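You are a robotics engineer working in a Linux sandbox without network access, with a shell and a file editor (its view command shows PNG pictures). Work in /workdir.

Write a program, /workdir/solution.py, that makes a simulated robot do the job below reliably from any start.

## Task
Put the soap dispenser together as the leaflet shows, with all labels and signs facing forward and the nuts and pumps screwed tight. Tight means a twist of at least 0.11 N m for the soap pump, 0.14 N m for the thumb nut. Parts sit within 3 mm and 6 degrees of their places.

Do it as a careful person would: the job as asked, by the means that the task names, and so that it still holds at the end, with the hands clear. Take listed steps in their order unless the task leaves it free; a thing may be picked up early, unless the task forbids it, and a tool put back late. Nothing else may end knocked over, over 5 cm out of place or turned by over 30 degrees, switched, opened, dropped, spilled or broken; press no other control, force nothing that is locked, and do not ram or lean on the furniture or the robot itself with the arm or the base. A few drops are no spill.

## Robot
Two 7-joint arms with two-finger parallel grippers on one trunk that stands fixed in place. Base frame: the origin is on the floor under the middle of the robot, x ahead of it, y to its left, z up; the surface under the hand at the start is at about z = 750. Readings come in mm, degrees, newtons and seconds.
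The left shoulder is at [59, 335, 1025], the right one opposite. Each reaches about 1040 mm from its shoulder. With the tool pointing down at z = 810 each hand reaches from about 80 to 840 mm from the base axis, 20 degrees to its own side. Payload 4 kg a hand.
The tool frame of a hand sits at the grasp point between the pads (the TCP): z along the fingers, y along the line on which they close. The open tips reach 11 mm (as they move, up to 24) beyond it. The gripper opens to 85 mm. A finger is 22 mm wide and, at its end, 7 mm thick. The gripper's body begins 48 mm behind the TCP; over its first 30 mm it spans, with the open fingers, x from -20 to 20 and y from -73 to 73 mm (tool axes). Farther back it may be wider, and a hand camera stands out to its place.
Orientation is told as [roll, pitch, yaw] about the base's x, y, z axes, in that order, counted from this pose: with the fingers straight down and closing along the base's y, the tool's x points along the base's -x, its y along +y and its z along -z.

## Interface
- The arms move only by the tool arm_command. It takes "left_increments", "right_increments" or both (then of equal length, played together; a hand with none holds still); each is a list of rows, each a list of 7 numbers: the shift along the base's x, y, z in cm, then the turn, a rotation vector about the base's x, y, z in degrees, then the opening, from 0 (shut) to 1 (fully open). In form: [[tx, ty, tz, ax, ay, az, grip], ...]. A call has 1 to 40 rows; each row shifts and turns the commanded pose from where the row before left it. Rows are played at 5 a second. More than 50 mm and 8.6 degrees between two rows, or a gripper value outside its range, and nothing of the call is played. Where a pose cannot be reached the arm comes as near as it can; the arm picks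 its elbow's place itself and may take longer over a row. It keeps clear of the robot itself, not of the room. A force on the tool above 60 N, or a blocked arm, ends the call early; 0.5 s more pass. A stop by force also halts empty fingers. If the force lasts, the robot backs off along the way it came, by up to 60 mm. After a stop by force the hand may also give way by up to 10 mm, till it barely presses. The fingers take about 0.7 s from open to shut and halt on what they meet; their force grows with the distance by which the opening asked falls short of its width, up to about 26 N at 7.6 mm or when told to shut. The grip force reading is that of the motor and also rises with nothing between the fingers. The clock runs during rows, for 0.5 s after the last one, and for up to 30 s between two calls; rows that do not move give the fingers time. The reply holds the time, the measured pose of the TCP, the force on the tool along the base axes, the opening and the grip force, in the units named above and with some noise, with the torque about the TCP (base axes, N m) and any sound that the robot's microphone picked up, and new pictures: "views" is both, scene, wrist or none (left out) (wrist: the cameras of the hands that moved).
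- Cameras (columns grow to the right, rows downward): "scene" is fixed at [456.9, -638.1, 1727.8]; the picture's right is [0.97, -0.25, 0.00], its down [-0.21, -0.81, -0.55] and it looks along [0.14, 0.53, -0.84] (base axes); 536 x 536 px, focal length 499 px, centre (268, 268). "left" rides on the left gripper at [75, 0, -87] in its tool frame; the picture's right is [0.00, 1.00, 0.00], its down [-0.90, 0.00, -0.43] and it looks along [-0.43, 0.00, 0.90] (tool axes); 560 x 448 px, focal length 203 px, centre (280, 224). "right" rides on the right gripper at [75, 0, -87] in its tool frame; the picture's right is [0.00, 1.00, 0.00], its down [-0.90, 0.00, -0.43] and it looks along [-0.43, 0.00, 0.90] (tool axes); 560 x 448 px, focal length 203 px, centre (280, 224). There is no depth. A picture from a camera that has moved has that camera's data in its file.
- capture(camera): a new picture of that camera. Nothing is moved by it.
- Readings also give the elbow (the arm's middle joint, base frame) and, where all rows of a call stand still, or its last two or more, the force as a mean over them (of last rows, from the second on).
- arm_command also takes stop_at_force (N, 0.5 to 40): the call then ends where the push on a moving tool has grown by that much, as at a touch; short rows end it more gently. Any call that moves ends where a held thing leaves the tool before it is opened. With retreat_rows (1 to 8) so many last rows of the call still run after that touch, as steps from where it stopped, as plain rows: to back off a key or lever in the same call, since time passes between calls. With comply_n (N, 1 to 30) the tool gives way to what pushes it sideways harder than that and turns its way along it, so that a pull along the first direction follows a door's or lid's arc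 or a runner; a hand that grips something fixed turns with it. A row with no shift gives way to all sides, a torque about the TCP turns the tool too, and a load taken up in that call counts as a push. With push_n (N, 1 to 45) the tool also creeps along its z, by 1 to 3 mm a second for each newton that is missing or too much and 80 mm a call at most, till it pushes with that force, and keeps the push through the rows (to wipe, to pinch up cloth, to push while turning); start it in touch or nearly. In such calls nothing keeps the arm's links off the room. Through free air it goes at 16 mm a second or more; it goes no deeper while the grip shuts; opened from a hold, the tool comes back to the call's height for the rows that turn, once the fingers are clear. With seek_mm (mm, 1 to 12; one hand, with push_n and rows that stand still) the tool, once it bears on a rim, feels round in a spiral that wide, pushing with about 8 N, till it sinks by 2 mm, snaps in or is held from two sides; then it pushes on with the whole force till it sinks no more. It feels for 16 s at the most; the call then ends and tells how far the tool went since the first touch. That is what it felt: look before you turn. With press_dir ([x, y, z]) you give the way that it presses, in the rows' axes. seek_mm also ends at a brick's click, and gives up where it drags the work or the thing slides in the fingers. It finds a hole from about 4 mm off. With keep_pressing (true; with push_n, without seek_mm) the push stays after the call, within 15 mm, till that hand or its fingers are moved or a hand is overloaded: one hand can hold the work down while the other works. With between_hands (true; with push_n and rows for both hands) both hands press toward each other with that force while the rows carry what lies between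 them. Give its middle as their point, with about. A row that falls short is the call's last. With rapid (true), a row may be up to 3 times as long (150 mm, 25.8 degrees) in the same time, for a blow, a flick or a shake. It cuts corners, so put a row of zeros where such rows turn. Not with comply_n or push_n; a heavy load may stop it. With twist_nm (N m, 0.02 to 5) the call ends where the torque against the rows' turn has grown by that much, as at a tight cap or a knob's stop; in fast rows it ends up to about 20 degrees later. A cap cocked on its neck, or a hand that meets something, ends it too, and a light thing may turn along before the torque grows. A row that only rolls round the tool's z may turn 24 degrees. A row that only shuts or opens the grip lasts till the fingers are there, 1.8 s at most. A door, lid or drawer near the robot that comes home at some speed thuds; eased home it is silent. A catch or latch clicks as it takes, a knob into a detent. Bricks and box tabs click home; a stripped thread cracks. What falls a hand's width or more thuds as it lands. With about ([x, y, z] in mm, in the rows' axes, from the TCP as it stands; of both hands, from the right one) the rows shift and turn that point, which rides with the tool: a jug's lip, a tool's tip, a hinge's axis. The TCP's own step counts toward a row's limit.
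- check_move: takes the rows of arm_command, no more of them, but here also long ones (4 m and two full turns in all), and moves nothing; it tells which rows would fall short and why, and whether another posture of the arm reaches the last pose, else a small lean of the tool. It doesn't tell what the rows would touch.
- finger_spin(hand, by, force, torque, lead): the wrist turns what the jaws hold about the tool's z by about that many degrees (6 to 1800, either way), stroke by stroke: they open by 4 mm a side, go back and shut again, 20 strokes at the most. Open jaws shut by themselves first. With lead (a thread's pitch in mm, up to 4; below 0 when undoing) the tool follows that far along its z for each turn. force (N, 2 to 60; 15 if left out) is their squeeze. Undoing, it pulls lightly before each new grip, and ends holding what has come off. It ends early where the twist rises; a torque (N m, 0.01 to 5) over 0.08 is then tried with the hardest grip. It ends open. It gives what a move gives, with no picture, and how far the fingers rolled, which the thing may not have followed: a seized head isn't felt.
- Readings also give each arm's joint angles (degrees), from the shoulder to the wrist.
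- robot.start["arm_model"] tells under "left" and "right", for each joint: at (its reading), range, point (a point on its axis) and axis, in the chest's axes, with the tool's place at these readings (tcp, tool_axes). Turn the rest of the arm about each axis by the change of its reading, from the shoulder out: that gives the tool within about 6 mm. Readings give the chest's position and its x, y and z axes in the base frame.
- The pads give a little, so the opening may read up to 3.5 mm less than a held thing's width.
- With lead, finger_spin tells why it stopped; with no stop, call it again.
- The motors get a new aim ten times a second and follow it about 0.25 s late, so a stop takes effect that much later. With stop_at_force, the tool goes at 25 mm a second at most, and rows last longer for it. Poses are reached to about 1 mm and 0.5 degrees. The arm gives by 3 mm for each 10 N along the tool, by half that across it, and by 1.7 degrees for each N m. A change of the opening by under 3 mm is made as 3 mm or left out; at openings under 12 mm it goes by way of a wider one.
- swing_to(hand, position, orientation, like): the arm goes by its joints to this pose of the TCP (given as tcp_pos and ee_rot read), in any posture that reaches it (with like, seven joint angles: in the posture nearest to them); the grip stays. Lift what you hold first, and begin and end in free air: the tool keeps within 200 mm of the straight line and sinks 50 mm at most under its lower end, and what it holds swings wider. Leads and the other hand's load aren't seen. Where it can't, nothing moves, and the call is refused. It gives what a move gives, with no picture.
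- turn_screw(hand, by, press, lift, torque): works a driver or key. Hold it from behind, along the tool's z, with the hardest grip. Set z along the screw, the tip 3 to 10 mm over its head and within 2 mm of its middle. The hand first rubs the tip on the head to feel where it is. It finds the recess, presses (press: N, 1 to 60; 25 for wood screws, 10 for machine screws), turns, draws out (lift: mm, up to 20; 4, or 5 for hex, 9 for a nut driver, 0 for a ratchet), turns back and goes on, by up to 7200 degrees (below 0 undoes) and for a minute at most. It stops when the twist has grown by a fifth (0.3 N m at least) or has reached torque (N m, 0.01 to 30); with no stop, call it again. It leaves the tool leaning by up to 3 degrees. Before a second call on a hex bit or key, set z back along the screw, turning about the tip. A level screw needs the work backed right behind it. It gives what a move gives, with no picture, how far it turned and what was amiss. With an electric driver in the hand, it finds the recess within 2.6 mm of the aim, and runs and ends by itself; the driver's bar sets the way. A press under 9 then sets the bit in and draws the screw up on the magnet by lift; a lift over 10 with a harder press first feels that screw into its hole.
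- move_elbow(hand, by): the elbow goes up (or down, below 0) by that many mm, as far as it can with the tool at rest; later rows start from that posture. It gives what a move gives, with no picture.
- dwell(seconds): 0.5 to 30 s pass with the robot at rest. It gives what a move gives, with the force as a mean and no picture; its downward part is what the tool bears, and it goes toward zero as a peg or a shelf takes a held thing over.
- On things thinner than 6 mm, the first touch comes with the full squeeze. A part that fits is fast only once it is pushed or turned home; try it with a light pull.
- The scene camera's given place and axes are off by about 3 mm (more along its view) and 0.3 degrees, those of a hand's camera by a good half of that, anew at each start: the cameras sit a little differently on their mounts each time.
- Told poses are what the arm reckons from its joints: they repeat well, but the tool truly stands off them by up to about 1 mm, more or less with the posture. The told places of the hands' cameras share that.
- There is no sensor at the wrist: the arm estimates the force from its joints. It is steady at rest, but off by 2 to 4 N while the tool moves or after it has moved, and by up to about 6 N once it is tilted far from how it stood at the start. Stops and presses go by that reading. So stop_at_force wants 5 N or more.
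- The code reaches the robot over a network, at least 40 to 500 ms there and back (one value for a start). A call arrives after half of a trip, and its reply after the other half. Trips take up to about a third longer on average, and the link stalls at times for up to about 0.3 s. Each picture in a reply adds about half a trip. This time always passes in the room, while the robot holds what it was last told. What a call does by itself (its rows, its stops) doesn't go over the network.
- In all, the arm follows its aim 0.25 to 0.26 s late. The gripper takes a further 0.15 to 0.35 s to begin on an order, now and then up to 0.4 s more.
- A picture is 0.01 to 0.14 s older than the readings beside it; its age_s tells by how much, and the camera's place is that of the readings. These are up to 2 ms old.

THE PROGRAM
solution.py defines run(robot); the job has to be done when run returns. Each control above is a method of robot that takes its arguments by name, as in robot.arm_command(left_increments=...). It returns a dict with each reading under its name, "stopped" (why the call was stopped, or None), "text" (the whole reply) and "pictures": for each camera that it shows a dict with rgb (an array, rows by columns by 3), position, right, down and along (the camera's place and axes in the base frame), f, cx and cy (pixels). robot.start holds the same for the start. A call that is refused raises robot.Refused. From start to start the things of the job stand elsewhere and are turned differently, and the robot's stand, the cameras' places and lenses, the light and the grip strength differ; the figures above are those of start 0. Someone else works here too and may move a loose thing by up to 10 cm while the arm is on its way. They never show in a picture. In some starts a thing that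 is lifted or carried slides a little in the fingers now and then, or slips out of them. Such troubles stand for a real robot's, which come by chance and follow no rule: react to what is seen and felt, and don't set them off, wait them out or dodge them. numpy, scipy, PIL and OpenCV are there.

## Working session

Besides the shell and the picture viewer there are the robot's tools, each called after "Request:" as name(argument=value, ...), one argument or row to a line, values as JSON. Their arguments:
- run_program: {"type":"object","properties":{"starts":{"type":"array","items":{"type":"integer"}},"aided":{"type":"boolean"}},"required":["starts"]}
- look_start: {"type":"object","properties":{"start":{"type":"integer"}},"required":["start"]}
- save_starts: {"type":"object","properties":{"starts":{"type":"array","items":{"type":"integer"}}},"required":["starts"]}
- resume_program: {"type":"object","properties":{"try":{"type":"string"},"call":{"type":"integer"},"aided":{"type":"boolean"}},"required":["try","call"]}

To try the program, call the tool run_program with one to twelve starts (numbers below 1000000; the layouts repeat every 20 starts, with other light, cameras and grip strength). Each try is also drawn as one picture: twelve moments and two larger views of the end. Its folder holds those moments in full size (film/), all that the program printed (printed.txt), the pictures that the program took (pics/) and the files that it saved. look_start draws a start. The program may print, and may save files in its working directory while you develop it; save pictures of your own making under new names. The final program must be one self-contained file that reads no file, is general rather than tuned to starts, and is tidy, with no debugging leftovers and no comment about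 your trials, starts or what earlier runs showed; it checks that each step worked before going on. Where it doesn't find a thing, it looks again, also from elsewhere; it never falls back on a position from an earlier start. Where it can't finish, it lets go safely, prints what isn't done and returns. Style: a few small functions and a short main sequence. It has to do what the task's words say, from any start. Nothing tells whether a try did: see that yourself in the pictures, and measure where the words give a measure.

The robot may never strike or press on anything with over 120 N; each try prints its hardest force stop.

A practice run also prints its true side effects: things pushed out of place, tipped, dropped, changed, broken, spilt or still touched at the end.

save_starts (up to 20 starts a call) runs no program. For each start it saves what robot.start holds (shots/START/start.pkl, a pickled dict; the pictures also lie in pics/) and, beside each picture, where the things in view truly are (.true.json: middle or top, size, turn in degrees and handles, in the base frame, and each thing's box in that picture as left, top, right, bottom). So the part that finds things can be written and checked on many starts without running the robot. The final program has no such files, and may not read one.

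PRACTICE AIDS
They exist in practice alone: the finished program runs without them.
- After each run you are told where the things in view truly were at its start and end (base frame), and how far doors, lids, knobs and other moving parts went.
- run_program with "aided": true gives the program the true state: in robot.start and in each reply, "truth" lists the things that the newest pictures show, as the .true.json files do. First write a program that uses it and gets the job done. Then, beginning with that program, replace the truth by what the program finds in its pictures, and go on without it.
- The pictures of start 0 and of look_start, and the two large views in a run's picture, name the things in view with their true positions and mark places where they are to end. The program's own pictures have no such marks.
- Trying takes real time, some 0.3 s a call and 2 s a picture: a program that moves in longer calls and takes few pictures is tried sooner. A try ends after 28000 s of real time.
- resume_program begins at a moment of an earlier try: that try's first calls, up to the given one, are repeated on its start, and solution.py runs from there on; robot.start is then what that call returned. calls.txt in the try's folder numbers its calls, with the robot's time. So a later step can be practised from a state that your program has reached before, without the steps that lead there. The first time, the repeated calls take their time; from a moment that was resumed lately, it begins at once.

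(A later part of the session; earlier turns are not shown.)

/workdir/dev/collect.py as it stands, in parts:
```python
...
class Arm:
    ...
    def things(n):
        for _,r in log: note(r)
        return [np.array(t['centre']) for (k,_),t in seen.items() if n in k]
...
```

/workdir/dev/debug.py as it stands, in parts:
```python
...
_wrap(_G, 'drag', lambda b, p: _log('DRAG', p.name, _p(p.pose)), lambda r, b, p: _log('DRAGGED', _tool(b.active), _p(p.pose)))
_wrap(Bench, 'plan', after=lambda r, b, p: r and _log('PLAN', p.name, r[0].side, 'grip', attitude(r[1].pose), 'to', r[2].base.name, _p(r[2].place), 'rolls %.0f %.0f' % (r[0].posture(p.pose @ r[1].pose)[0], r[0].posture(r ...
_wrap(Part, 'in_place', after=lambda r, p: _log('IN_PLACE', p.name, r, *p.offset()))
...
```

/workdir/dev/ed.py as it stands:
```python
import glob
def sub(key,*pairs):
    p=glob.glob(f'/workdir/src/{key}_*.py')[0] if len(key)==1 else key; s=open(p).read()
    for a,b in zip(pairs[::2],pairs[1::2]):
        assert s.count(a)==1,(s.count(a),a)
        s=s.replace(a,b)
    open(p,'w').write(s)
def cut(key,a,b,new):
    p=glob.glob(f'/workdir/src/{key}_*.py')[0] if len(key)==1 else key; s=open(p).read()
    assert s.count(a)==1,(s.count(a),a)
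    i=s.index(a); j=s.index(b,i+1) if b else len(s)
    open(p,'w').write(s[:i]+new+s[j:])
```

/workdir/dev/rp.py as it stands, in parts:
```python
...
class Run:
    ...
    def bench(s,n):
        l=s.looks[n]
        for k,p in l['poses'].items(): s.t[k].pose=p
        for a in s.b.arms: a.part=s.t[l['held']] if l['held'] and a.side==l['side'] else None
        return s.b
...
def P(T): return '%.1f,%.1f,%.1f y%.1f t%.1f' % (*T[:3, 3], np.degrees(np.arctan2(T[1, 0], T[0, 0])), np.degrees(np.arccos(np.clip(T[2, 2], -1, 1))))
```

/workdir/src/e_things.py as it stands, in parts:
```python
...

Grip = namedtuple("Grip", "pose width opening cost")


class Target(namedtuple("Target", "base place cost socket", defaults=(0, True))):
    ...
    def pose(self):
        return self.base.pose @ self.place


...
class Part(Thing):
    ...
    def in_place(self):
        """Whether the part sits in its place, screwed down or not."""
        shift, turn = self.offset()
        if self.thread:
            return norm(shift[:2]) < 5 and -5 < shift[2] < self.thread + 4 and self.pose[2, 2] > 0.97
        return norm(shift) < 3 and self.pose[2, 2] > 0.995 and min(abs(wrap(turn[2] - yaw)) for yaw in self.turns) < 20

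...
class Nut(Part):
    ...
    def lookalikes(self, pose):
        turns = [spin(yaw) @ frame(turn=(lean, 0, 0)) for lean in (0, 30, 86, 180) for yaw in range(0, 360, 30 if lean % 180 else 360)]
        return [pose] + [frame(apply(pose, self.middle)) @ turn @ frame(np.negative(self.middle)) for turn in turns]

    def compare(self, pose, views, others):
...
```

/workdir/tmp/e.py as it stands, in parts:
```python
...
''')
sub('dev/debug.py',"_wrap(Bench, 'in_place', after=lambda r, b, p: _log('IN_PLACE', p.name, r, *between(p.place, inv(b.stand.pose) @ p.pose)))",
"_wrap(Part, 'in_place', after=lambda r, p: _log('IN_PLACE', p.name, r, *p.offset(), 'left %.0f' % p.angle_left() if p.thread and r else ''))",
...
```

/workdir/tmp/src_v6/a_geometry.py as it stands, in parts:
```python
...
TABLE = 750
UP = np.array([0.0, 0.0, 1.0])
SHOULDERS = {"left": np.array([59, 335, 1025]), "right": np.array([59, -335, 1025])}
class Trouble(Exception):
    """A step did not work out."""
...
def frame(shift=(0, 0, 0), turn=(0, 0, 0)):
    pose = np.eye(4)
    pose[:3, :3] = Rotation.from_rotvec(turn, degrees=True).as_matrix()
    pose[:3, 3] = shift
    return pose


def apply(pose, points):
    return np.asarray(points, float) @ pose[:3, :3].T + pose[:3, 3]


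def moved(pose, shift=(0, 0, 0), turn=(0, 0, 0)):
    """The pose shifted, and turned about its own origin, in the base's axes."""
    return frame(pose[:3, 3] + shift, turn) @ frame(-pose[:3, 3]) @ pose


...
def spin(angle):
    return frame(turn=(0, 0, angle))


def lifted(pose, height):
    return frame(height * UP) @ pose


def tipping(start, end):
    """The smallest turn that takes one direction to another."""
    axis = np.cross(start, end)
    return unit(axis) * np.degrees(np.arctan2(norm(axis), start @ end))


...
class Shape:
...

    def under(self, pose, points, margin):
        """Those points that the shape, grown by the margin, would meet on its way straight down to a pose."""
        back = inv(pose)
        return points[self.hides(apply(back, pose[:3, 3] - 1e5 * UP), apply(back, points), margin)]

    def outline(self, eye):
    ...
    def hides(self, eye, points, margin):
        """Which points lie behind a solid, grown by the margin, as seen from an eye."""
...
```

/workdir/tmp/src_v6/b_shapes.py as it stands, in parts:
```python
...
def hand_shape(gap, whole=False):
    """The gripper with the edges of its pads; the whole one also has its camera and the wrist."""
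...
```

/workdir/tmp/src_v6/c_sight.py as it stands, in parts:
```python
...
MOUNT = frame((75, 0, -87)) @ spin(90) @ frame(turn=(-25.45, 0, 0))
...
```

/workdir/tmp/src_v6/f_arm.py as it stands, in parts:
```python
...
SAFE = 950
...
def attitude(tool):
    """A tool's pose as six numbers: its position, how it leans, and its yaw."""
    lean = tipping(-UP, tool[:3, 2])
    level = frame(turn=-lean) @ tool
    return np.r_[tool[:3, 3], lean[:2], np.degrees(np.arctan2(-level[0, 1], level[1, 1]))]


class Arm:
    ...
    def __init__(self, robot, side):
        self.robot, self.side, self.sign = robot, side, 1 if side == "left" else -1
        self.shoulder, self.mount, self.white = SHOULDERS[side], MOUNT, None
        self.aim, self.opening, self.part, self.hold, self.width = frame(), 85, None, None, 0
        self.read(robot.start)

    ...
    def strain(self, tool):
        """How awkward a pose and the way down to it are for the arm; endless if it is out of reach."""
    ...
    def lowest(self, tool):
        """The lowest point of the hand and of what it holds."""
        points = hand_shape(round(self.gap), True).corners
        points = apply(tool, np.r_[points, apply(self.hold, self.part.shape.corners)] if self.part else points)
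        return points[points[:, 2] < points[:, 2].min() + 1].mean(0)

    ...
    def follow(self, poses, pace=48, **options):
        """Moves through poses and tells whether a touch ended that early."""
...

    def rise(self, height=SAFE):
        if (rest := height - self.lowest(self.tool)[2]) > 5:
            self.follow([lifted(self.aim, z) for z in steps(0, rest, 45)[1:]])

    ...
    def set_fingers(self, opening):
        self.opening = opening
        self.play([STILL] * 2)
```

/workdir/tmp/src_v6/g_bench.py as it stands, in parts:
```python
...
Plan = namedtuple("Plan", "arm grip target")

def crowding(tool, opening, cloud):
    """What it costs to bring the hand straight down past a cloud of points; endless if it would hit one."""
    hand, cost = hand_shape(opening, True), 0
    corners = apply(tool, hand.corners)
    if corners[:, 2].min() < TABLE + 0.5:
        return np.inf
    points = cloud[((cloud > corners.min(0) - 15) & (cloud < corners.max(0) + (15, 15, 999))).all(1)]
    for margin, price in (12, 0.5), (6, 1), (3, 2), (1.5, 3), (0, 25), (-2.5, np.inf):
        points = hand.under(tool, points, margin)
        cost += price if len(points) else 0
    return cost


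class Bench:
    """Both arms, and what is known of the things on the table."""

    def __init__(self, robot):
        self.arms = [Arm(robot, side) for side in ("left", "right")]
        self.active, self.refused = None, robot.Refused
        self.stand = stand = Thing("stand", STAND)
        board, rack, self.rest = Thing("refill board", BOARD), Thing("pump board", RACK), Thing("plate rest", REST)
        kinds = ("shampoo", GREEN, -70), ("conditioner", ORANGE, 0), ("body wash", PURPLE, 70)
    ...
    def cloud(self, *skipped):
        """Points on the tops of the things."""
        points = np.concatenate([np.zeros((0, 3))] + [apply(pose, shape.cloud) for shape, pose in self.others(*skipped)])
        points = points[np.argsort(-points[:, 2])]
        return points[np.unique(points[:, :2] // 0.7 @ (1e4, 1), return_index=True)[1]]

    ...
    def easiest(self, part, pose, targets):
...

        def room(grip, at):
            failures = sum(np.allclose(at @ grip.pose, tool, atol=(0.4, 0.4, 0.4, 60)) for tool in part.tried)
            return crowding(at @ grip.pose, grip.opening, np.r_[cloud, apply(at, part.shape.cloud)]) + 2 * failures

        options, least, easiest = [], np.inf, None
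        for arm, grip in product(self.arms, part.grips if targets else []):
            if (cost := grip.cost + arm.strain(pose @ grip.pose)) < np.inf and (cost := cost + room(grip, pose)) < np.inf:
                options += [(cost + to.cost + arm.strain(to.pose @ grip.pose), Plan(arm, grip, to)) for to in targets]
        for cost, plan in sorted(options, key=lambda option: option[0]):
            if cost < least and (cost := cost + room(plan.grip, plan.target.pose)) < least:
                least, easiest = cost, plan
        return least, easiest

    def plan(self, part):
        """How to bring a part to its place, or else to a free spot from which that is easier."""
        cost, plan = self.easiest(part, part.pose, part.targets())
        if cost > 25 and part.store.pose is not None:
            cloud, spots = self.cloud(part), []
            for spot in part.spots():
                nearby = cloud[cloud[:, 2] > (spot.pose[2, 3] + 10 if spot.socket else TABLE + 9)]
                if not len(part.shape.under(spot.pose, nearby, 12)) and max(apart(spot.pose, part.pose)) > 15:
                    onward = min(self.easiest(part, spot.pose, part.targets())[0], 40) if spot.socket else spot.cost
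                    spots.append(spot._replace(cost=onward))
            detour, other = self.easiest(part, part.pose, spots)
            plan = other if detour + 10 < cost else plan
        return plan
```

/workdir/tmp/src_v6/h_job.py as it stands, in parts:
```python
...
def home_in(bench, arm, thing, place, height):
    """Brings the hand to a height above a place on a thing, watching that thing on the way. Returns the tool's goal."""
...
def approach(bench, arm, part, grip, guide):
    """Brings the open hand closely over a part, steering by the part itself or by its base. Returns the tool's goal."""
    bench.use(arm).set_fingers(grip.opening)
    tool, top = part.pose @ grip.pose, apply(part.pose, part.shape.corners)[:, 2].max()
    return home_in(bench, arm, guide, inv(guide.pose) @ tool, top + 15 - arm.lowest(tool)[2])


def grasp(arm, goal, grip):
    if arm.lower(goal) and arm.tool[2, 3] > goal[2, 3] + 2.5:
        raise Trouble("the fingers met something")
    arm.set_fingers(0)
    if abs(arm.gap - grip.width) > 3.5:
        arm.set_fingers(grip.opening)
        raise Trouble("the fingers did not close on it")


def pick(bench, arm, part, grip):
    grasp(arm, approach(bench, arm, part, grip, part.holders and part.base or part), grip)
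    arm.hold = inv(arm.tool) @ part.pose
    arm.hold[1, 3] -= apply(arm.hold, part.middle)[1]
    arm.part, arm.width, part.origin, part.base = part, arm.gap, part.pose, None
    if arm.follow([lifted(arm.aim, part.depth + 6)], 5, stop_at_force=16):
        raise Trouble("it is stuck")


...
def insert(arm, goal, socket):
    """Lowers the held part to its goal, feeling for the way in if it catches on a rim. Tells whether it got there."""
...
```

```bash
cd /workdir && python3 - <<'EOF'
import sys; sys.path.insert(0,'dev')
from ed import *
sub('e', '''        return [pose] + [frame(apply(pose, self.middle)) @ turn @ frame(np.negative(self.middle)) for turn in turns]
''','''        others = [frame(apply(pose, self.middle)) @ turn @ frame(np.negative(self.middle)) for turn in turns]
        return [pose] if self.in_place() else [pose, *others]
''',
'''Grip = namedtuple("Grip", "pose width opening cost")
''','''Grip = namedtuple("Grip", "pose width opening cost reach", defaults=[0])
''')
sub('a', '''    def under(self, pose, points, margin):
        """Those points that the shape, grown by the margin, would meet on its way straight down to a pose."""
        back = inv(pose)
        return points[self.hides(apply(back, pose[:3, 3] - 1e5 * UP), apply(back, points), margin)]
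''','''    def meets(self, pose, points, margin, way=-UP):
        """Those points that the shape, grown by the margin, would meet on a straight way to a pose."""
        back = inv(pose)
        return points[self.hides(apply(back, pose[:3, 3] + 1e5 * way), apply(back, points), margin)]
''',
'''def tipping(start, end):''','''def backed(tool, distance):
    return tool @ frame((0, 0, -distance))


def tipping(start, end):''')
cut('g','def crowding(','class Bench:','''def crowding(tool, opening, cloud, way=-UP):
    """What it costs to bring the hand straight to a pose past a cloud of points; endless if it would hit one."""
    hand, cost = hand_shape(opening, True), 0
    swept = np.r_[apply(tool, hand.corners), apply(tool, hand.corners) - 300 * way]
    if swept[:, 2].min() < TABLE + 0.5:
        return np.inf
    points = cloud[((cloud > swept.min(0) - 15) & (cloud < swept.max(0) + 15)).all(1)]
    for margin, price in (12, 0.5), (6, 1), (3, 2), (1.5, 3), (0, 25), (-2.5, np.inf):
        points = hand.meets(tool, points, margin, way)
        cost += price if len(points) else 0
    return cost


''')
sub('g','''        """Points on the tops of the things."""
''','''        """Points on the things; of those close above each other only the highest."""
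''','''np.unique(points[:, :2] // 0.7 @ (1e4, 1), return_index=True)''','''np.unique(points // (0.7, 0.7, 15) @ (1e6, 1e2, 1), return_index=True)''',
'''part.shape.under(spot.pose''','''part.shape.meets(spot.pose''')
cut('g','        def room(grip, at):','    def plan(self','''        def room(grip, at):
            tool, points = at @ grip.pose, np.r_[cloud, apply(at, part.shape.cloud)]
            cost = 2 * sum(np.allclose(tool, tried, atol=(0.4, 0.4, 0.4, 60)) for tried in part.tried)
            cost += crowding(backed(tool, grip.reach), grip.opening, points)
            return cost + crowding(tool, grip.opening, points, tool[:3, 2]) if grip.reach and cost < np.inf else cost

        slanted = [grip._replace(cost=grip.cost + 12, reach=80) for grip in part.grips if -0.85 < (pose @ grip.pose)[2, 2]]
        options, least, easiest = [], np.inf, None
        for arm, grip in product(self.arms, part.grips + slanted * (pose is part.pose) if targets else []):
            if (cost := grip.cost + arm.strain(pose @ grip.pose)) < np.inf and (cost := cost + room(grip, pose)) < np.inf:
                options += [(cost + to.cost + arm.strain(to.pose @ grip.pose), Plan(arm, grip, to)) for to in targets]
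        for cost, plan in sorted(options, key=lambda option: option[0]):
            if cost < least and (cost := cost + room(plan.grip._replace(reach=0), plan.target.pose)) < least:
                least, easiest = cost, plan
        return least, easiest

''')
sub('h','part.shape.under(','part.shape.meets(',
'''    tool, top = part.pose @ grip.pose, apply(part.pose, part.shape.corners)[:, 2].max()
    return home_in(bench, arm, guide, inv(guide.pose) @ tool, top + 15 - arm.lowest(tool)[2])
''','''    tool, top = backed(part.pose @ grip.pose, grip.reach), apply(part.pose, part.shape.corners)[:, 2].max()
    return home_in(bench, arm, guide, inv(guide.pose) @ tool, max(top + 15 - arm.lowest(tool)[2], 0))
''',
'''        raise Trouble("the fingers met something")
    arm.set_fingers(0)
''','''        raise Trouble("the fingers met something")
    arm.reach_in(grip.reach)
    arm.set_fingers(0)
''',
'''    arm.part, arm.width, part.origin, part.base = part, arm.gap, part.pose, None
    if arm.follow([lifted(arm.aim, part.depth + 6)], 5, stop_at_force=16):
''','''    arm.part, arm.width, part.base = part, arm.gap, None
    part.origin = moved(part.pose, -grip.reach * arm.tool[:3, 2] * (1, 1, 0))
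    if arm.follow([lifted(arm.aim, 3 if grip.reach else part.depth + 6)], 5, stop_at_force=16):
''')
sub('f','''    def rise(self, height=SAFE):
        if (rest''','''    def reach_in(self, distance):
        """Goes on along the fingers, to under something. The hand comes back that way before it next rises."""
        if distance:
            self.entry = self.aim
            self.follow([backed(self.aim, -distance)], 5, stop_at_force=8)

    def rise(self, height=SAFE):
        if self.entry is not None:
            entry, self.entry = self.entry, None
            self.follow([entry], 8)
        if (rest''',
'''self.shoulder, self.mount, self.white = SHOULDERS[side], MOUNT, None''','''self.shoulder, self.mount, self.white, self.entry = SHOULDERS[side], MOUNT, None, None''')
sub('dev/debug.py',"'grip', attitude(r[1].pose), 'to'","'grip', attitude(r[1].pose), 'REACH' * bool(r[1].reach), 'to'")
EOF
grep -n "\.under(" -r src dev/*.py; cat > tmp/h7.py <<'EOF'
import sys,time; sys.path.insert(0,'/workdir/dev')
from reg import *
def show(b,t):
    t0=time.time(); p=b.plan(t)
    if not p: print(t.name,P(t.pose),'NONE','%.0fs'%(time.time()-t0),flush=True); return
    tool=t.pose@p.grip.pose; cloud=np.r_[b.cloud(t),apply(t.pose,t.shape.cloud)]
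    print(t.name,P(t.pose),p.arm.side,attitude(tool)[3:].round(),'reach',p.grip.reach,'->',p.target.base.name,P(p.target.place),'room',crowding(backed(tool,p.grip.reach),p.grip.opening,cloud),crowding(tool,p.grip.opening,cloud,tool[:3,2]),'strain %.1f'%p.arm.strain(tool),'%.0fs'%(time.time()-t0),flush=True)
if __name__=='__main__':
    R=Run('049_start90'); b=R.bench(230); print(len(b.cloud()))
    show(b,R.t['left thumb nut'])
    t=R.t['right thumb nut']; t.pose=frame((510.1,-288,755.8))@spin(179.3)@frame(turn=(28,0,0)); show(b,t)
    b=R.bench(316); show(b,R.t['right thumb nut'])
    b=R.bench(230); R.t['right thumb nut'].pose=None; t=R.t['left thumb nut']
    for x,y in product((0,35,80),(20,40,60)):
        t.pose=t.store.pose@frame((x,y,8)); print(x,y,end=' '); show(b,t)
EOF
OMP_NUM_THREADS=1 python3 tmp/h7.py
```

```text
25099
left thumb nut 475.3,-422.3,757.7 y0.1 t0.0 right [ 23. -39.  30.] reach 80 -> stand -125.0,16.0,132.5 y180.0 t0.0 room 0 3.5 strain 1.2 8s
right thumb nut 510.1,-288.0,755.8 y179.3 t28.0 right [ -28.    0. -101.] reach 0 -> pump board 70.0,-60.0,8.0 y135.0 t0.0 room 1.5 1.5 strain 0.1 11s
right thumb nut 471.4,-368.8,766.7 y-116.9 t80.6 NONE 6s
0 20 left thumb nut 475.6,-404.4,758.0 y-90.0 t0.0 right [ 22. -39.  30.] reach 80 -> stand -125.0,16.0,132.5 y90.0 t0.0 room 0 3.5 strain 1.3 8s
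0 40 left thumb nut 495.6,-404.4,758.0 y-90.0 t0.0 right [  8.  44. 170.] reach 80 -> stand -125.0,16.0,132.5 y-45.0 t0.0 room 0 3.5 strain 0.9 9s
0 60 left thumb nut 515.6,-404.4,758.0 y-90.0 t0.0 right [ 23.  39. 150.] reach 80 -> stand -125.0,16.0,132.5 y180.0 t0.0 room 0 6.5 strain 1.0 16s
35 20 left thumb nut 475.6,-439.4,758.0 y-90.0 t0.0 right [  21.  -56. -160.] reach 80 -> stand -125.0,16.0,132.5 y-45.0 t0.0 room 0 3.5 strain 6.4 16s
35 40 left thumb nut 495.6,-439.4,758.0 y-90.0 t0.0 right [-15.  42.  20.] reach 80 -> stand -125.0,16.0,132.5 y-90.0 t0.0 room 0.5 6.5 strain 3.8 15s
35 60 left thumb nut 515.6,-439.4,758.0 y-90.0 t0.0 right [-22.  39.  30.] reach 80 -> stand -125.0,16.0,132.5 y-90.0 t0.0 room 0 3.5 strain 3.1 17s
80 20 left thumb nut 475.6,-484.4,758.0 y-90.0 t0.0 NONE 15s
80 40 left thumb nut 495.6,-484.4,758.0 y-90.0 t0.0 NONE 13s
80 60 left thumb nut 515.6,-484.4,758.0 y-90.0 t0.0 NONE 15s
```

```bash
cd /workdir && ls && wc -l src/* && cat build.sh && ls dev tmp | head -100
```

```text
build.sh
dev
pics
runs
shots
solution.py
src
start0
tmp
  190 src/a_geometry.py
   77 src/b_shapes.py
  147 src/c_sight.py
   84 src/d_find.py
  228 src/e_things.py
  185 src/f_arm.py
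  225 src/g_bench.py
  230 src/h_job.py
 1366 total
#!/bin/bash
cd /workdir; cat src/[a-h]_*.py > solution.py
for f in "$@"; do cat dev/$f.py >> solution.py; done
python3 -m py_compile solution.py && rm -rf __pycache__; wc -l solution.py
dev:
base.py
collect.py
debug.py
drop.py
drops.py
ed.py
exp1.py
exp2.py
exp3.py
exp4.py
exp5.py
fit0.py
mkresume.py
noroom.py
off.py
offset.py
plans.py
refind.py
reg.py
rp.py
seg.sh
sum.sh
tools.py
topmap.py

tmp:
DH.pkl
P0.pkl
a.png
b.png
c.png
c1.py
c2.py
c3.py
c4.py
c5.py
c6.py
d1.py
d2.py
d3.py
d4.py
d4_11.pkl
d4_2.pkl
d5.py
d6.py
debug.txt
e.py
e1.py
e2.py
e3.py
e4.py
e5.py
e6.py
e7.py
e7b.py
ed1.py
ed2.py
ed3.py
f1.py
f1.txt
f2.py
f2.txt
f2a.txt
f2b.txt
f3.py
f4.py
f5.py
f5a.npy
f5b.npy
f6.py
g1.py
g2.py
h1.py
h2.py
h3.py
h4.py
h5.py
h6.py
h7.py
k1.py
k10.py
k11.py
k12.py
k13.py
k14.py
k2.py
k3.py
k4.py
k5.py
k6.py
k7.py
k8.py
k9.py
lay.py
m.py
mont.py
mounts.pkl
n1.txt
n2.txt
```

```bash
cd /workdir && cat src/a_geometry* src/b_shapes* src/c_sight*
```

```text
"""Assembles the soap dispenser. Lengths are in mm, angles in degrees, poses are 4 x 4 matrices."""
from collections import namedtuple
from contextlib import suppress
from functools import cached_property, lru_cache, partial
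from itertools import product

import cv2
import numpy as np
from numpy.linalg import inv, norm
from scipy.ndimage import gaussian_filter
from scipy.spatial import ConvexHull
from scipy.spatial.transform import Rotation

TABLE = 750
UP = np.array([0.0, 0.0, 1.0])
SHOULDERS = {"left": np.array([59, 335, 1025]), "right": np.array([59, -335, 1025])}


class Trouble(Exception):
    """A step did not work out."""


class Blocked(Trouble):
    """The arm did not get to where it was sent."""


# ---------------------------------------------------------------- geometry

def frame(shift=(0, 0, 0), turn=(0, 0, 0)):
    pose = np.eye(4)
    pose[:3, :3] = Rotation.from_rotvec(turn, degrees=True).as_matrix()
    pose[:3, 3] = shift
    return pose


def apply(pose, points):
    return np.asarray(points, float) @ pose[:3, :3].T + pose[:3, 3]


def moved(pose, shift=(0, 0, 0), turn=(0, 0, 0)):
    """The pose shifted, and turned about its own origin, in the base's axes."""
    return frame(pose[:3, 3] + shift, turn) @ frame(-pose[:3, 3]) @ pose


def between(start, end):
    """The shift and the turn that take one pose to another."""
    return end[:3, 3] - start[:3, 3], Rotation.from_matrix(end[:3, :3] @ start[:3, :3].T).as_rotvec(degrees=True)


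def spin(angle):
    return frame(turn=(0, 0, angle))


def lifted(pose, height):
    return frame(height * UP) @ pose


def backed(tool, distance):
    return tool @ frame((0, 0, -distance))


def tipping(start, end):
    """The smallest turn that takes one direction to another."""
    axis = np.cross(start, end)
    return unit(axis) * np.degrees(np.arctan2(norm(axis), start @ end))


def levelled(pose, pivot):
    """The pose tipped about one of its points until one of its axes is upright."""
    axis, pivot = pose[:3, abs(pose[2, :3]).argmax()], apply(pose, pivot)
    return frame(pivot, tipping(axis * np.sign(axis[2]), UP)) @ frame(-pivot) @ pose


def apart(one, other, point=(0, 0, 0)):
    """How far a point lies apart in two poses, and by what angle they differ."""
    return norm(apply(one, point) - apply(other, point)), norm(between(one, other)[1])


def unit(vectors):
    return vectors / np.maximum(norm(vectors, axis=-1, keepdims=True), 1e-9)


def wrap(angle):
    return (angle + 180) % 360 - 180


def steps(low, high, step):
    return np.linspace(low, high, int(abs(high - low) / step + 0.99) + 1)


def grid(*axes):
    return np.stack(np.meshgrid(*axes, indexing="ij"), -1).reshape(-1, len(axes))


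def best(options):
    return max(options, key=lambda option: option[0], default=(0, None))


def shuffled(values):
    return np.random.default_rng(0).permutation(values)


class Shape:
    """Solids, which block sight and fingers, and the edges that show in a picture."""

    def __init__(self):
        self.boxes, self.rods = np.zeros((0, 6)), np.zeros((0, 5))
        self.edges, self.cloud = np.zeros((0, 10)), np.zeros((0, 3))

    def edge(self, points, along, fillet, outward):
        """A rounded edge is listed once for each side on which it can be the outline."""
        for radius in {fillet, -fillet}:
            columns = np.broadcast_arrays(points, along, outward)
            self.edges = np.r_[self.edges, np.column_stack([*columns, np.full(len(points), radius)])]

    def line(self, start, end, fillet=0, outward=(0, 0, 0)):
        span = np.subtract(end, start)
        count = int(norm(span) / 3) + 1
        self.edge(start + np.outer(np.arange(count) + 0.5, span / count), unit(span), fillet, outward)

    def ring(self, x, y, z, radius, fillet=0):
        angles = steps(0, 2 * np.pi, min(0.5, 2.5 / radius))[1:]
        out = np.c_[np.cos(angles), np.sin(angles), 0 * angles]
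        self.edge((x, y, z - fillet) + out * (radius - fillet), np.cross(UP, out), fillet, unit(out + UP) * (fillet > 0))

    def socket(self, x, y, low, high, half_x, half_y, chamfer):
        """Four walls round an opening with a lead-in."""
        for z, out in ((low, 0), (high - 1.5 * chamfer, 0), (high, chamfer), (high, 3.5), (low, 3.5)):
            for k, u, v in ((k, half_x + out, half_y + out) for k in (-1, 1)):
                self.line((x - u + 1, y + k * v, z), (x + u - 1, y + k * v, z))
                self.line((x + k * u, y - v + 1, z), (x + k * u, y + v - 1, z))
        for k in (-1, 1):
            self.box(x + k * (half_x + 2.3), y, low - 2, high, 1.2, half_y + 3.5, drawn=False)
            self.box(x, y + k * (half_y + 2.3), low - 2, high, half_x + 3.5, 1.2, drawn=False)

    def box(self, x, y, low, high, half_x, half_y, fillet=0, drawn=True):
        middle, half = np.array([x, y, (low + high) / 2]), np.array([half_x, half_y, (high - low) / 2])
        self.boxes = np.r_[self.boxes, [[*middle, *(half - 0.3 * fillet)]]]
        points = grid(*(steps(-h, h, 5) for h in half))
        self.cloud = np.r_[self.cloud, middle + points[(abs(points) > half - 0.01).any(1)]]
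        for axis, u, v in product(range(3 * drawn), (-1, 1), (-1, 1)):
            out, span = np.roll([0, u, v], axis), np.eye(3)[axis] * (half - fillet - 0.5)
            corner = middle + out * (half - fillet)
            self.line(corner - span, corner + span, fillet, unit(out) * (fillet > 0))

    def rod(self, x, y, low, high, radius, fillet=0, rims=True):
        self.rods = np.r_[self.rods, [[x, y, (low + high) / 2, radius - 0.3 * fillet, (high - low) / 2 - 0.3 * fillet]]]
        r, angle, z = grid(steps(radius, radius / 3, 5), steps(0, 6.2, min(1, 3 / radius)), steps(low, high, 4)).T
        self.cloud = np.r_[self.cloud, np.c_[x + r * np.cos(angle), y + r * np.sin(angle), z]]
        self.line((x, y, low + 0.5), (x, y, high - 0.5 - fillet), radius)
        if rims:
            self.ring(x, y, low, radius)
            self.ring(x, y, high, radius, fillet)

    @cached_property
    def corners(self):
        return self.cloud[ConvexHull(self.cloud).vertices]

    def distance(self, points):
        """How far each point lies outside the solids; below zero inside them."""
        boxes = (abs(points[:, None] - self.boxes[:, :3]) - self.boxes[:, 3:]).max(2)
        sides = norm(points[:, None, :2] - self.rods[:, :2], axis=2) - self.rods[:, 3]
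        return np.c_[boxes, np.maximum(sides, abs(points[:, 2:] - self.rods[:, 2]) - self.rods[:, 4])].min(1)

    def meets(self, pose, points, margin, way=-UP):
        """Those points that the shape, grown by the margin, would meet on a straight way to a pose."""
        back = inv(pose)
        return points[self.hides(apply(back, pose[:3, 3] + 1e5 * way), apply(back, points), margin)]

    def outline(self, eye):
        """Points on the edges that face an eye, and the edges' directions there."""
        points, along, outward, radius = np.split(self.edges, [3, 6, 9], 1)
        normal = unit(np.cross(along, points - eye)) * np.sign(radius)
        points = points + normal * abs(radius)
        shown = (normal * outward).sum(1) >= 0.69 * norm(outward, axis=1)
        shown[shown] = ~self.hides(eye, points[shown], -0.3)
        return points[shown], along[shown]

    def hides(self, eye, points, margin):
        """Which points lie behind a solid, grown by the margin, as seen from an eye."""
        rays = (points - eye + 1e-6)[:, None]
        middle, half = (self.boxes[:, :3] - eye) / rays, (self.boxes[:, 3:] + margin) / abs(rays)
        enter, leave = (middle - half).max(2), (middle + half).min(2)
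        hidden = ((enter < leave) & (enter < 1) & (leave > 0)).any(1)
        axis, flat = self.rods[:, :2] - eye[:2], (rays[..., :2] ** 2).sum(2)
        middle = rays[:, 0, :2] @ axis.T / flat
        half = np.sqrt(np.maximum(middle ** 2 - ((axis ** 2).sum(1) - (self.rods[:, 3] + margin) ** 2) / flat, 0))
        level, thick = (self.rods[:, 2] - eye[2]) / rays[..., 2], (self.rods[:, 4] + margin) / abs(rays[..., 2])
        enter, leave = np.maximum(middle - half, level - thick), np.minimum(middle + half, level + thick)
        return hidden | ((enter < leave) & (enter < 1) & (leave > 0)).any(1)


# ---------------------------------------------------------------- the things (origin below, front along -y)

STAND, BOTTLE, PLATE, NUT, PUMP, SIGN, BOARD, RACK, REST, LEAFLET = (Shape() for _ in range(10))


def draw_things():
    STAND.box(0, 0, 0, 11.6, 144.1, 49.3, drawn=False)
    BOTTLE.box(0, 0, 0, 105, 24, 24, 4)
    BOTTLE.rod(0, 0, 105, 135, 12)
    BOTTLE.ring(0, 0, 135, 9.8)
    PLATE.box(0, 0, 0, 8, 140, 22)
    NUT.rod(0, 0, 0, 13.4, 11.1, 2)
    PUMP.rod(0, 0, 0, 18, 16.2, 1.3)
    PUMP.rod(0, 0, 18, 28, 4.5, rims=False)
    PUMP.rod(0, 0, 28, 45.8, 12, 1.2)
    PUMP.ring(0, 0, 45.8, 11.1)
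    PUMP.box(0, -21.5, 38, 43.6, 4, 9.5, 0.8)
    PUMP.line((-2.7, -30.5, 43.6), (2.7, -30.5, 43.6))
    PUMP.rod(0, 0, -98, 0, 2.5)
    SIGN.box(0, 0, 0, 27.8, 25.8, 2)
    BOARD.box(0, 0, 0, 8, 114.3, 99.3, 1)
    RACK.box(0, 0, 0, 8, 109.3, 99.3, 1)
    RACK.box(0, 40, 110, 118, 105, 20)
    REST.box(0, 0, 0, 8, 129.3, 32, 1)
    for k in (-1, 0, 1):
        STAND.socket(70 * k, 16, 12, 34, 24.6, 24.6, 2)
        STAND.socket(70 * k, -35, 12, 20, 26.6, 2.6, 1.5)
        BOARD.socket(72 * k, -75, 8, 16, 26.6, 2.6, 1.5)
        PLATE.ring(70 * k, 0, 8, 13.5)
    for k in (-1, 1):
        STAND.line((-142, 49.3 * k, 11.6), (142, 49.3 * k, 11.6))
        STAND.line((144.1 * k, -47, 11.6), (144.1 * k, 47, 11.6))
        STAND.rod(125 * k, 16, 12, 118, 6)
        STAND.rod(125 * k, 16, 118, 135, 3)
        PLATE.ring(125 * k, 0, 8, 3.8)
        PUMP.line((2.7 * k, -13, 43.6), (2.7 * k, -29.5, 43.6))
        RACK.box(102.3 * k, 40, 8, 110, 2.7, 20)
        REST.box(100 * k, 0, 8, 20, 5, 30, drawn=False)
    for x in (-210, -101, 0, 101, 210):
        LEAFLET.line((x, -96.2, 5), (x, -27, 125))
    for z in (5, 125):
        LEAFLET.line((-210, 0.577 * z - 99, z), (210, 0.577 * z - 99, z))
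    for z in range(0, 260, 20):
        LEAFLET.box(0, 0.577 * z - 81, z, z + 20, 209, 5, drawn=False)


draw_things()


def finger_tip(gap):
    """How far the finger tips reach beyond the tool's origin."""
    return np.sqrt(57.5 ** 2 - (gap / 2 - 5.7) ** 2) - 33


@lru_cache(maxsize=None)
def hand_shape(gap, whole=False):
    """The gripper with the edges of its pads; the whole one also has its camera and the wrist."""
    hand, tip = Shape(), finger_tip(gap)
    hand.box(0, 0, -112, -48, 22, 45, drawn=False)
    for k in (-1, 1):
        y = k * gap / 2
        hand.box(0, y + 3.7 * k, tip - 37.2, tip - 0.5, 10.5, 3.3, drawn=False)
        hand.box(0, y + 10.5 * k, tip - 46, tip - 7, 9, 4, drawn=False)
        hand.box(0, y + 17 * k, tip - 68, tip - 40, 15, 15, drawn=False)
        hand.box(0, y / 2 + 33 * k, tip - 96, tip - 48, 21, gap / 8 + 22, drawn=False)
        hand.line((-7, y, tip + 0.1), (7, y, tip + 0.1))
        hand.line((11, y + 2 * k, tip - 37.5), (11, y + 5.5 * k, tip - 37.5))
        for x, out in ((-11, 0), (11, 1.45), (11, 6.5)):
            hand.line((x, y + out * k, tip - 32), (x, y + out * k, tip - 4))
    if whole:
        hand.rod(0, 0, -150, -97, 39)
        hand.rod(0, 0, -350, -150, 48)
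        hand.box(24, 0, -120, -79, 80, 20, drawn=False)
        hand.box(55, 0, -165, -120, 30, 46, drawn=False)
    return hand


# ---------------------------------------------------------------- seeing

MOUNT = frame((75, 0, -87)) @ spin(90) @ frame(turn=(-25.45, 0, 0))
CORNER, CELLS = np.array([160, -620]), (200, 310)


class View:
    """One picture of a hand camera."""

    def __init__(self, arm, picture):
        self.arm, self.tool, self.fingers, self.load = arm, arm.tool, hand_shape(round(arm.gap, 1)), []
        self.focal, self.centre = picture["f"], np.array([picture["cx"], picture["cy"]]) - 0.5
        self.rgb = picture["rgb"].astype(np.float32) / 255
        self.light = cv2.GaussianBlur(self.rgb ** 2.2, (0, 0), 0.5)

    @property
    def camera(self):
        return self.tool @ self.arm.mount

    @cached_property
    def clear(self):
        """The pixels that do not show the gripper."""
        rows, columns = self.rgb.shape[:2]
        rays = (grid(np.arange(2, rows, 4), np.arange(2, columns, 4))[:, ::-1] - self.centre) / self.focal
        hidden = self.fingers.hides(MOUNT[:3, 3], apply(MOUNT, 300 * np.c_[rays, np.ones(len(rays))]), 4)
        return cv2.resize(np.float32(~hidden).reshape(len(range(2, rows, 4)), -1), (columns, rows))

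    @cached_property
    def hsv(self):
        """Hue, saturation and brightness, with the table taken as white."""
        return cv2.cvtColor(cv2.GaussianBlur(self.rgb, (0, 0), 0.6) / self.arm.white, cv2.COLOR_RGB2HSV)

    @lru_cache(maxsize=12)
    def tints(self, *colours):
        """How well each pixel suits each of some colours, from 0 to 1."""
        margins = [np.minimum(self.hsv - low, high - self.hsv) / np.float32((4, 0.1, 0.1)) for low, high in np.float32(colours)]
        return np.clip(np.dstack([margin.min(2) for margin in margins]) + 0.5, 0, 1)

    def from_above(self, image, z):
        """A map of the table, right for whatever lies at the given height."""
        lens = np.array([[self.focal, 0, self.centre[0]], [0, self.focal, self.centre[1]], [0, 0, 1]])
        plane = np.array([[0, 2, CORNER[0] - 1], [2, 0, CORNER[1] - 1], [0, 0, z], [0, 0, 1]])
        return cv2.warpPerspective(image, lens @ inv(self.camera)[:3] @ plane, (2 * CELLS[1], 2 * CELLS[0]),
                                   flags=cv2.WARP_INVERSE_MAP | cv2.INTER_LINEAR)

    def pixels(self, points):
        local = apply(inv(self.camera), points)
        return self.centre + self.focal * local[..., :2] / np.maximum(local[..., 2:], 1)

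    def sees(self, points, others, fingers=True):
        """Which points lie in the picture, clear of the fingers and of the other (shape, pose) pairs."""
        seen = (abs(self.pixels(points) - self.centre) < self.centre - 4).all(1)
        seen[seen] = exposed(self.camera[:3, 3], points[seen], [(self.fingers, self.tool)] * fingers + self.load + others)
        return seen

    def probe(self, image, points, others):
        """The values of an image at those points that can be seen."""
        column, row = np.round(self.pixels(points[self.sees(points, others)])).astype(int).T
        return image[row, column]

    def contour(self, shape, pose, others, fingers=True):
        """The visible edge points of a shape and the edges' directions, in the base frame."""
        points, along = shape.outline(apply(inv(pose), self.camera[:3, 3]))
        points, along = apply(pose, points), along @ pose[:3, :3].T
        seen = self.sees(points, others, fingers)
        return points[seen], along[seen]

    def match(self, points, along, reach):
        """For each edge point: how far off the picture's edge is (px), its weight, and px per mm of shift."""
        pixels = self.pixels(points)
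        tangent = unit(self.pixels(points + 0.1 * along) - pixels)
        normal = tangent[:, ::-1] * (1, -1)
        offsets = np.arange(-reach - 1, reach + 1.1, 0.5)
        probes = pixels[:, None] + offsets[:, None] * normal[:, None]
        profile = sum(sample(self.light, probes + side * tangent[:, None], cv2.INTER_CUBIC) for side in (-1, 0, 1)) / 3
        slope = norm(profile[:, 2:] - profile[:, :-2], axis=2) / np.maximum(profile.mean((1, 2)), 0.004)[:, None] ** 0.77
        peaks = (slope[:, 1:-1] >= slope[:, 2:]) & (slope[:, 1:-1] >= slope[:, :-2])
        merit = peaks * np.minimum(slope[:, 1:-1], 0.45) * np.exp(-1.4 * (offsets[2:-2] / reach) ** 2)
        best = merit.argmax(1)
        before, top, after = (slope[np.arange(len(best)), best + k] for k in range(3))
        miss = offsets[best + 2] + np.clip(0.25 * (before - after) / np.minimum(before - 2 * top + after, -1e-6), -0.5, 0.5)
        gain = np.stack([((self.pixels(points + 0.1 * axis) - pixels) * normal).sum(1) for axis in np.eye(3)], 1) * 10
        return miss, np.clip(top / 0.18 - 0.3, 0, 1) * (merit.max(1) > 0), gain


def exposed(eye, points, others):
    """Which points are not hidden from an eye by any of some (shape, pose) pairs."""
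    seen, points = np.ones(len(points), bool), points + 2.5 * unit(eye - points)
    for shape, pose in others:
        back = inv(pose)
        seen[seen] = ~shape.hides(apply(back, eye), apply(back, points[seen]), 0.8)
    return seen


def sample(image, pixels, mode=cv2.INTER_LINEAR):
    return cv2.remap(image, pixels.astype(np.float32), None, mode)


def leverage(points, gain, pivot):
    """How the edge offsets change with a shift (mm) along and a turn (degrees) about the axes of a pivot."""
    return np.c_[gain @ pivot[:3, :3], np.radians(np.cross(points - pivot[:3, 3], gain) @ pivot[:3, :3])]


def solve(rows, miss, weight, reach, drift, sway):
    """One robust least-squares step, held back towards the first guess by its sway."""
    step = np.zeros(len(sway))
    for _ in range(5):
        weighted = rows.T * weight / (1 + (4 * (miss - rows @ step) / reach) ** 2)
        step = np.linalg.solve(weighted @ rows + np.diag(1 / np.square(sway)), weighted @ miss - drift / np.square(sway))
    return step


def fit(shape, pose, views, others, pivot, sway):
    """Pulls a shape onto the pictures' edges. Returns the share of its edges that are met, and its pose."""
    drift = np.zeros(6)
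    for reaches in (5, 4), (3, 2), (1.5, 1.5):
        contours, change = [(view, *view.contour(shape, pose, others)) for view in views], frame()
        for reach in reaches:
            found = [(apply(change, points), *view.match(apply(change, points), along, reach))
                     for view, points, along in contours if len(points) > 3]
            if not found:
                return 0, pose
            points, miss, weight, gain = map(np.concatenate, zip(*found))
            step = solve(leverage(points, gain, pivot), miss, weight, reach, drift, sway)
            motion = pivot @ frame(step[:3], step[3:]) @ inv(pivot)
            pose, change, drift = motion @ pose, motion @ change, drift + step
    return (weight * np.exp(-miss ** 2)).sum() / (len(miss) + 5), pose


def calibrate(arm, things, views, others):
    """Finds how a camera sits on its hand, from things that lie flat on the table and at last from the finger pads too."""
    poses, sway = [thing.pose for thing in things], np.r_[2, 2, 2, 0.25, 0.25, 0.25, [9, 9, 0.3, 0.05, 0.05, 9] * len(things)]
    drift = np.zeros(len(sway))
    for reach in (6, 5, 4, 3, 2, 2, 1.5, 1.5, 1.5):
        found = []
        for view, k in product(views, range(len(things) + (reach < 4))):
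            body = (things[k].shape, poses[k], others(things[k])) if k < len(things) else (view.fingers, view.tool, [], False)
            points, along = view.contour(*body)
            if len(points) > 3:
                miss, weight, gain = view.match(points, along, reach)
                own = np.kron(np.arange(len(things)) == k, leverage(points, gain, body[1]))
                found.append((np.c_[-leverage(points, gain, view.camera), own], miss, weight))
        step = solve(*map(np.concatenate, zip(*found)), reach, drift, sway)
        arm.mount, *poses = (pose @ frame(*motion) for pose, motion in zip([arm.mount, *poses], step.reshape(-1, 2, 3)))
        drift += step
```

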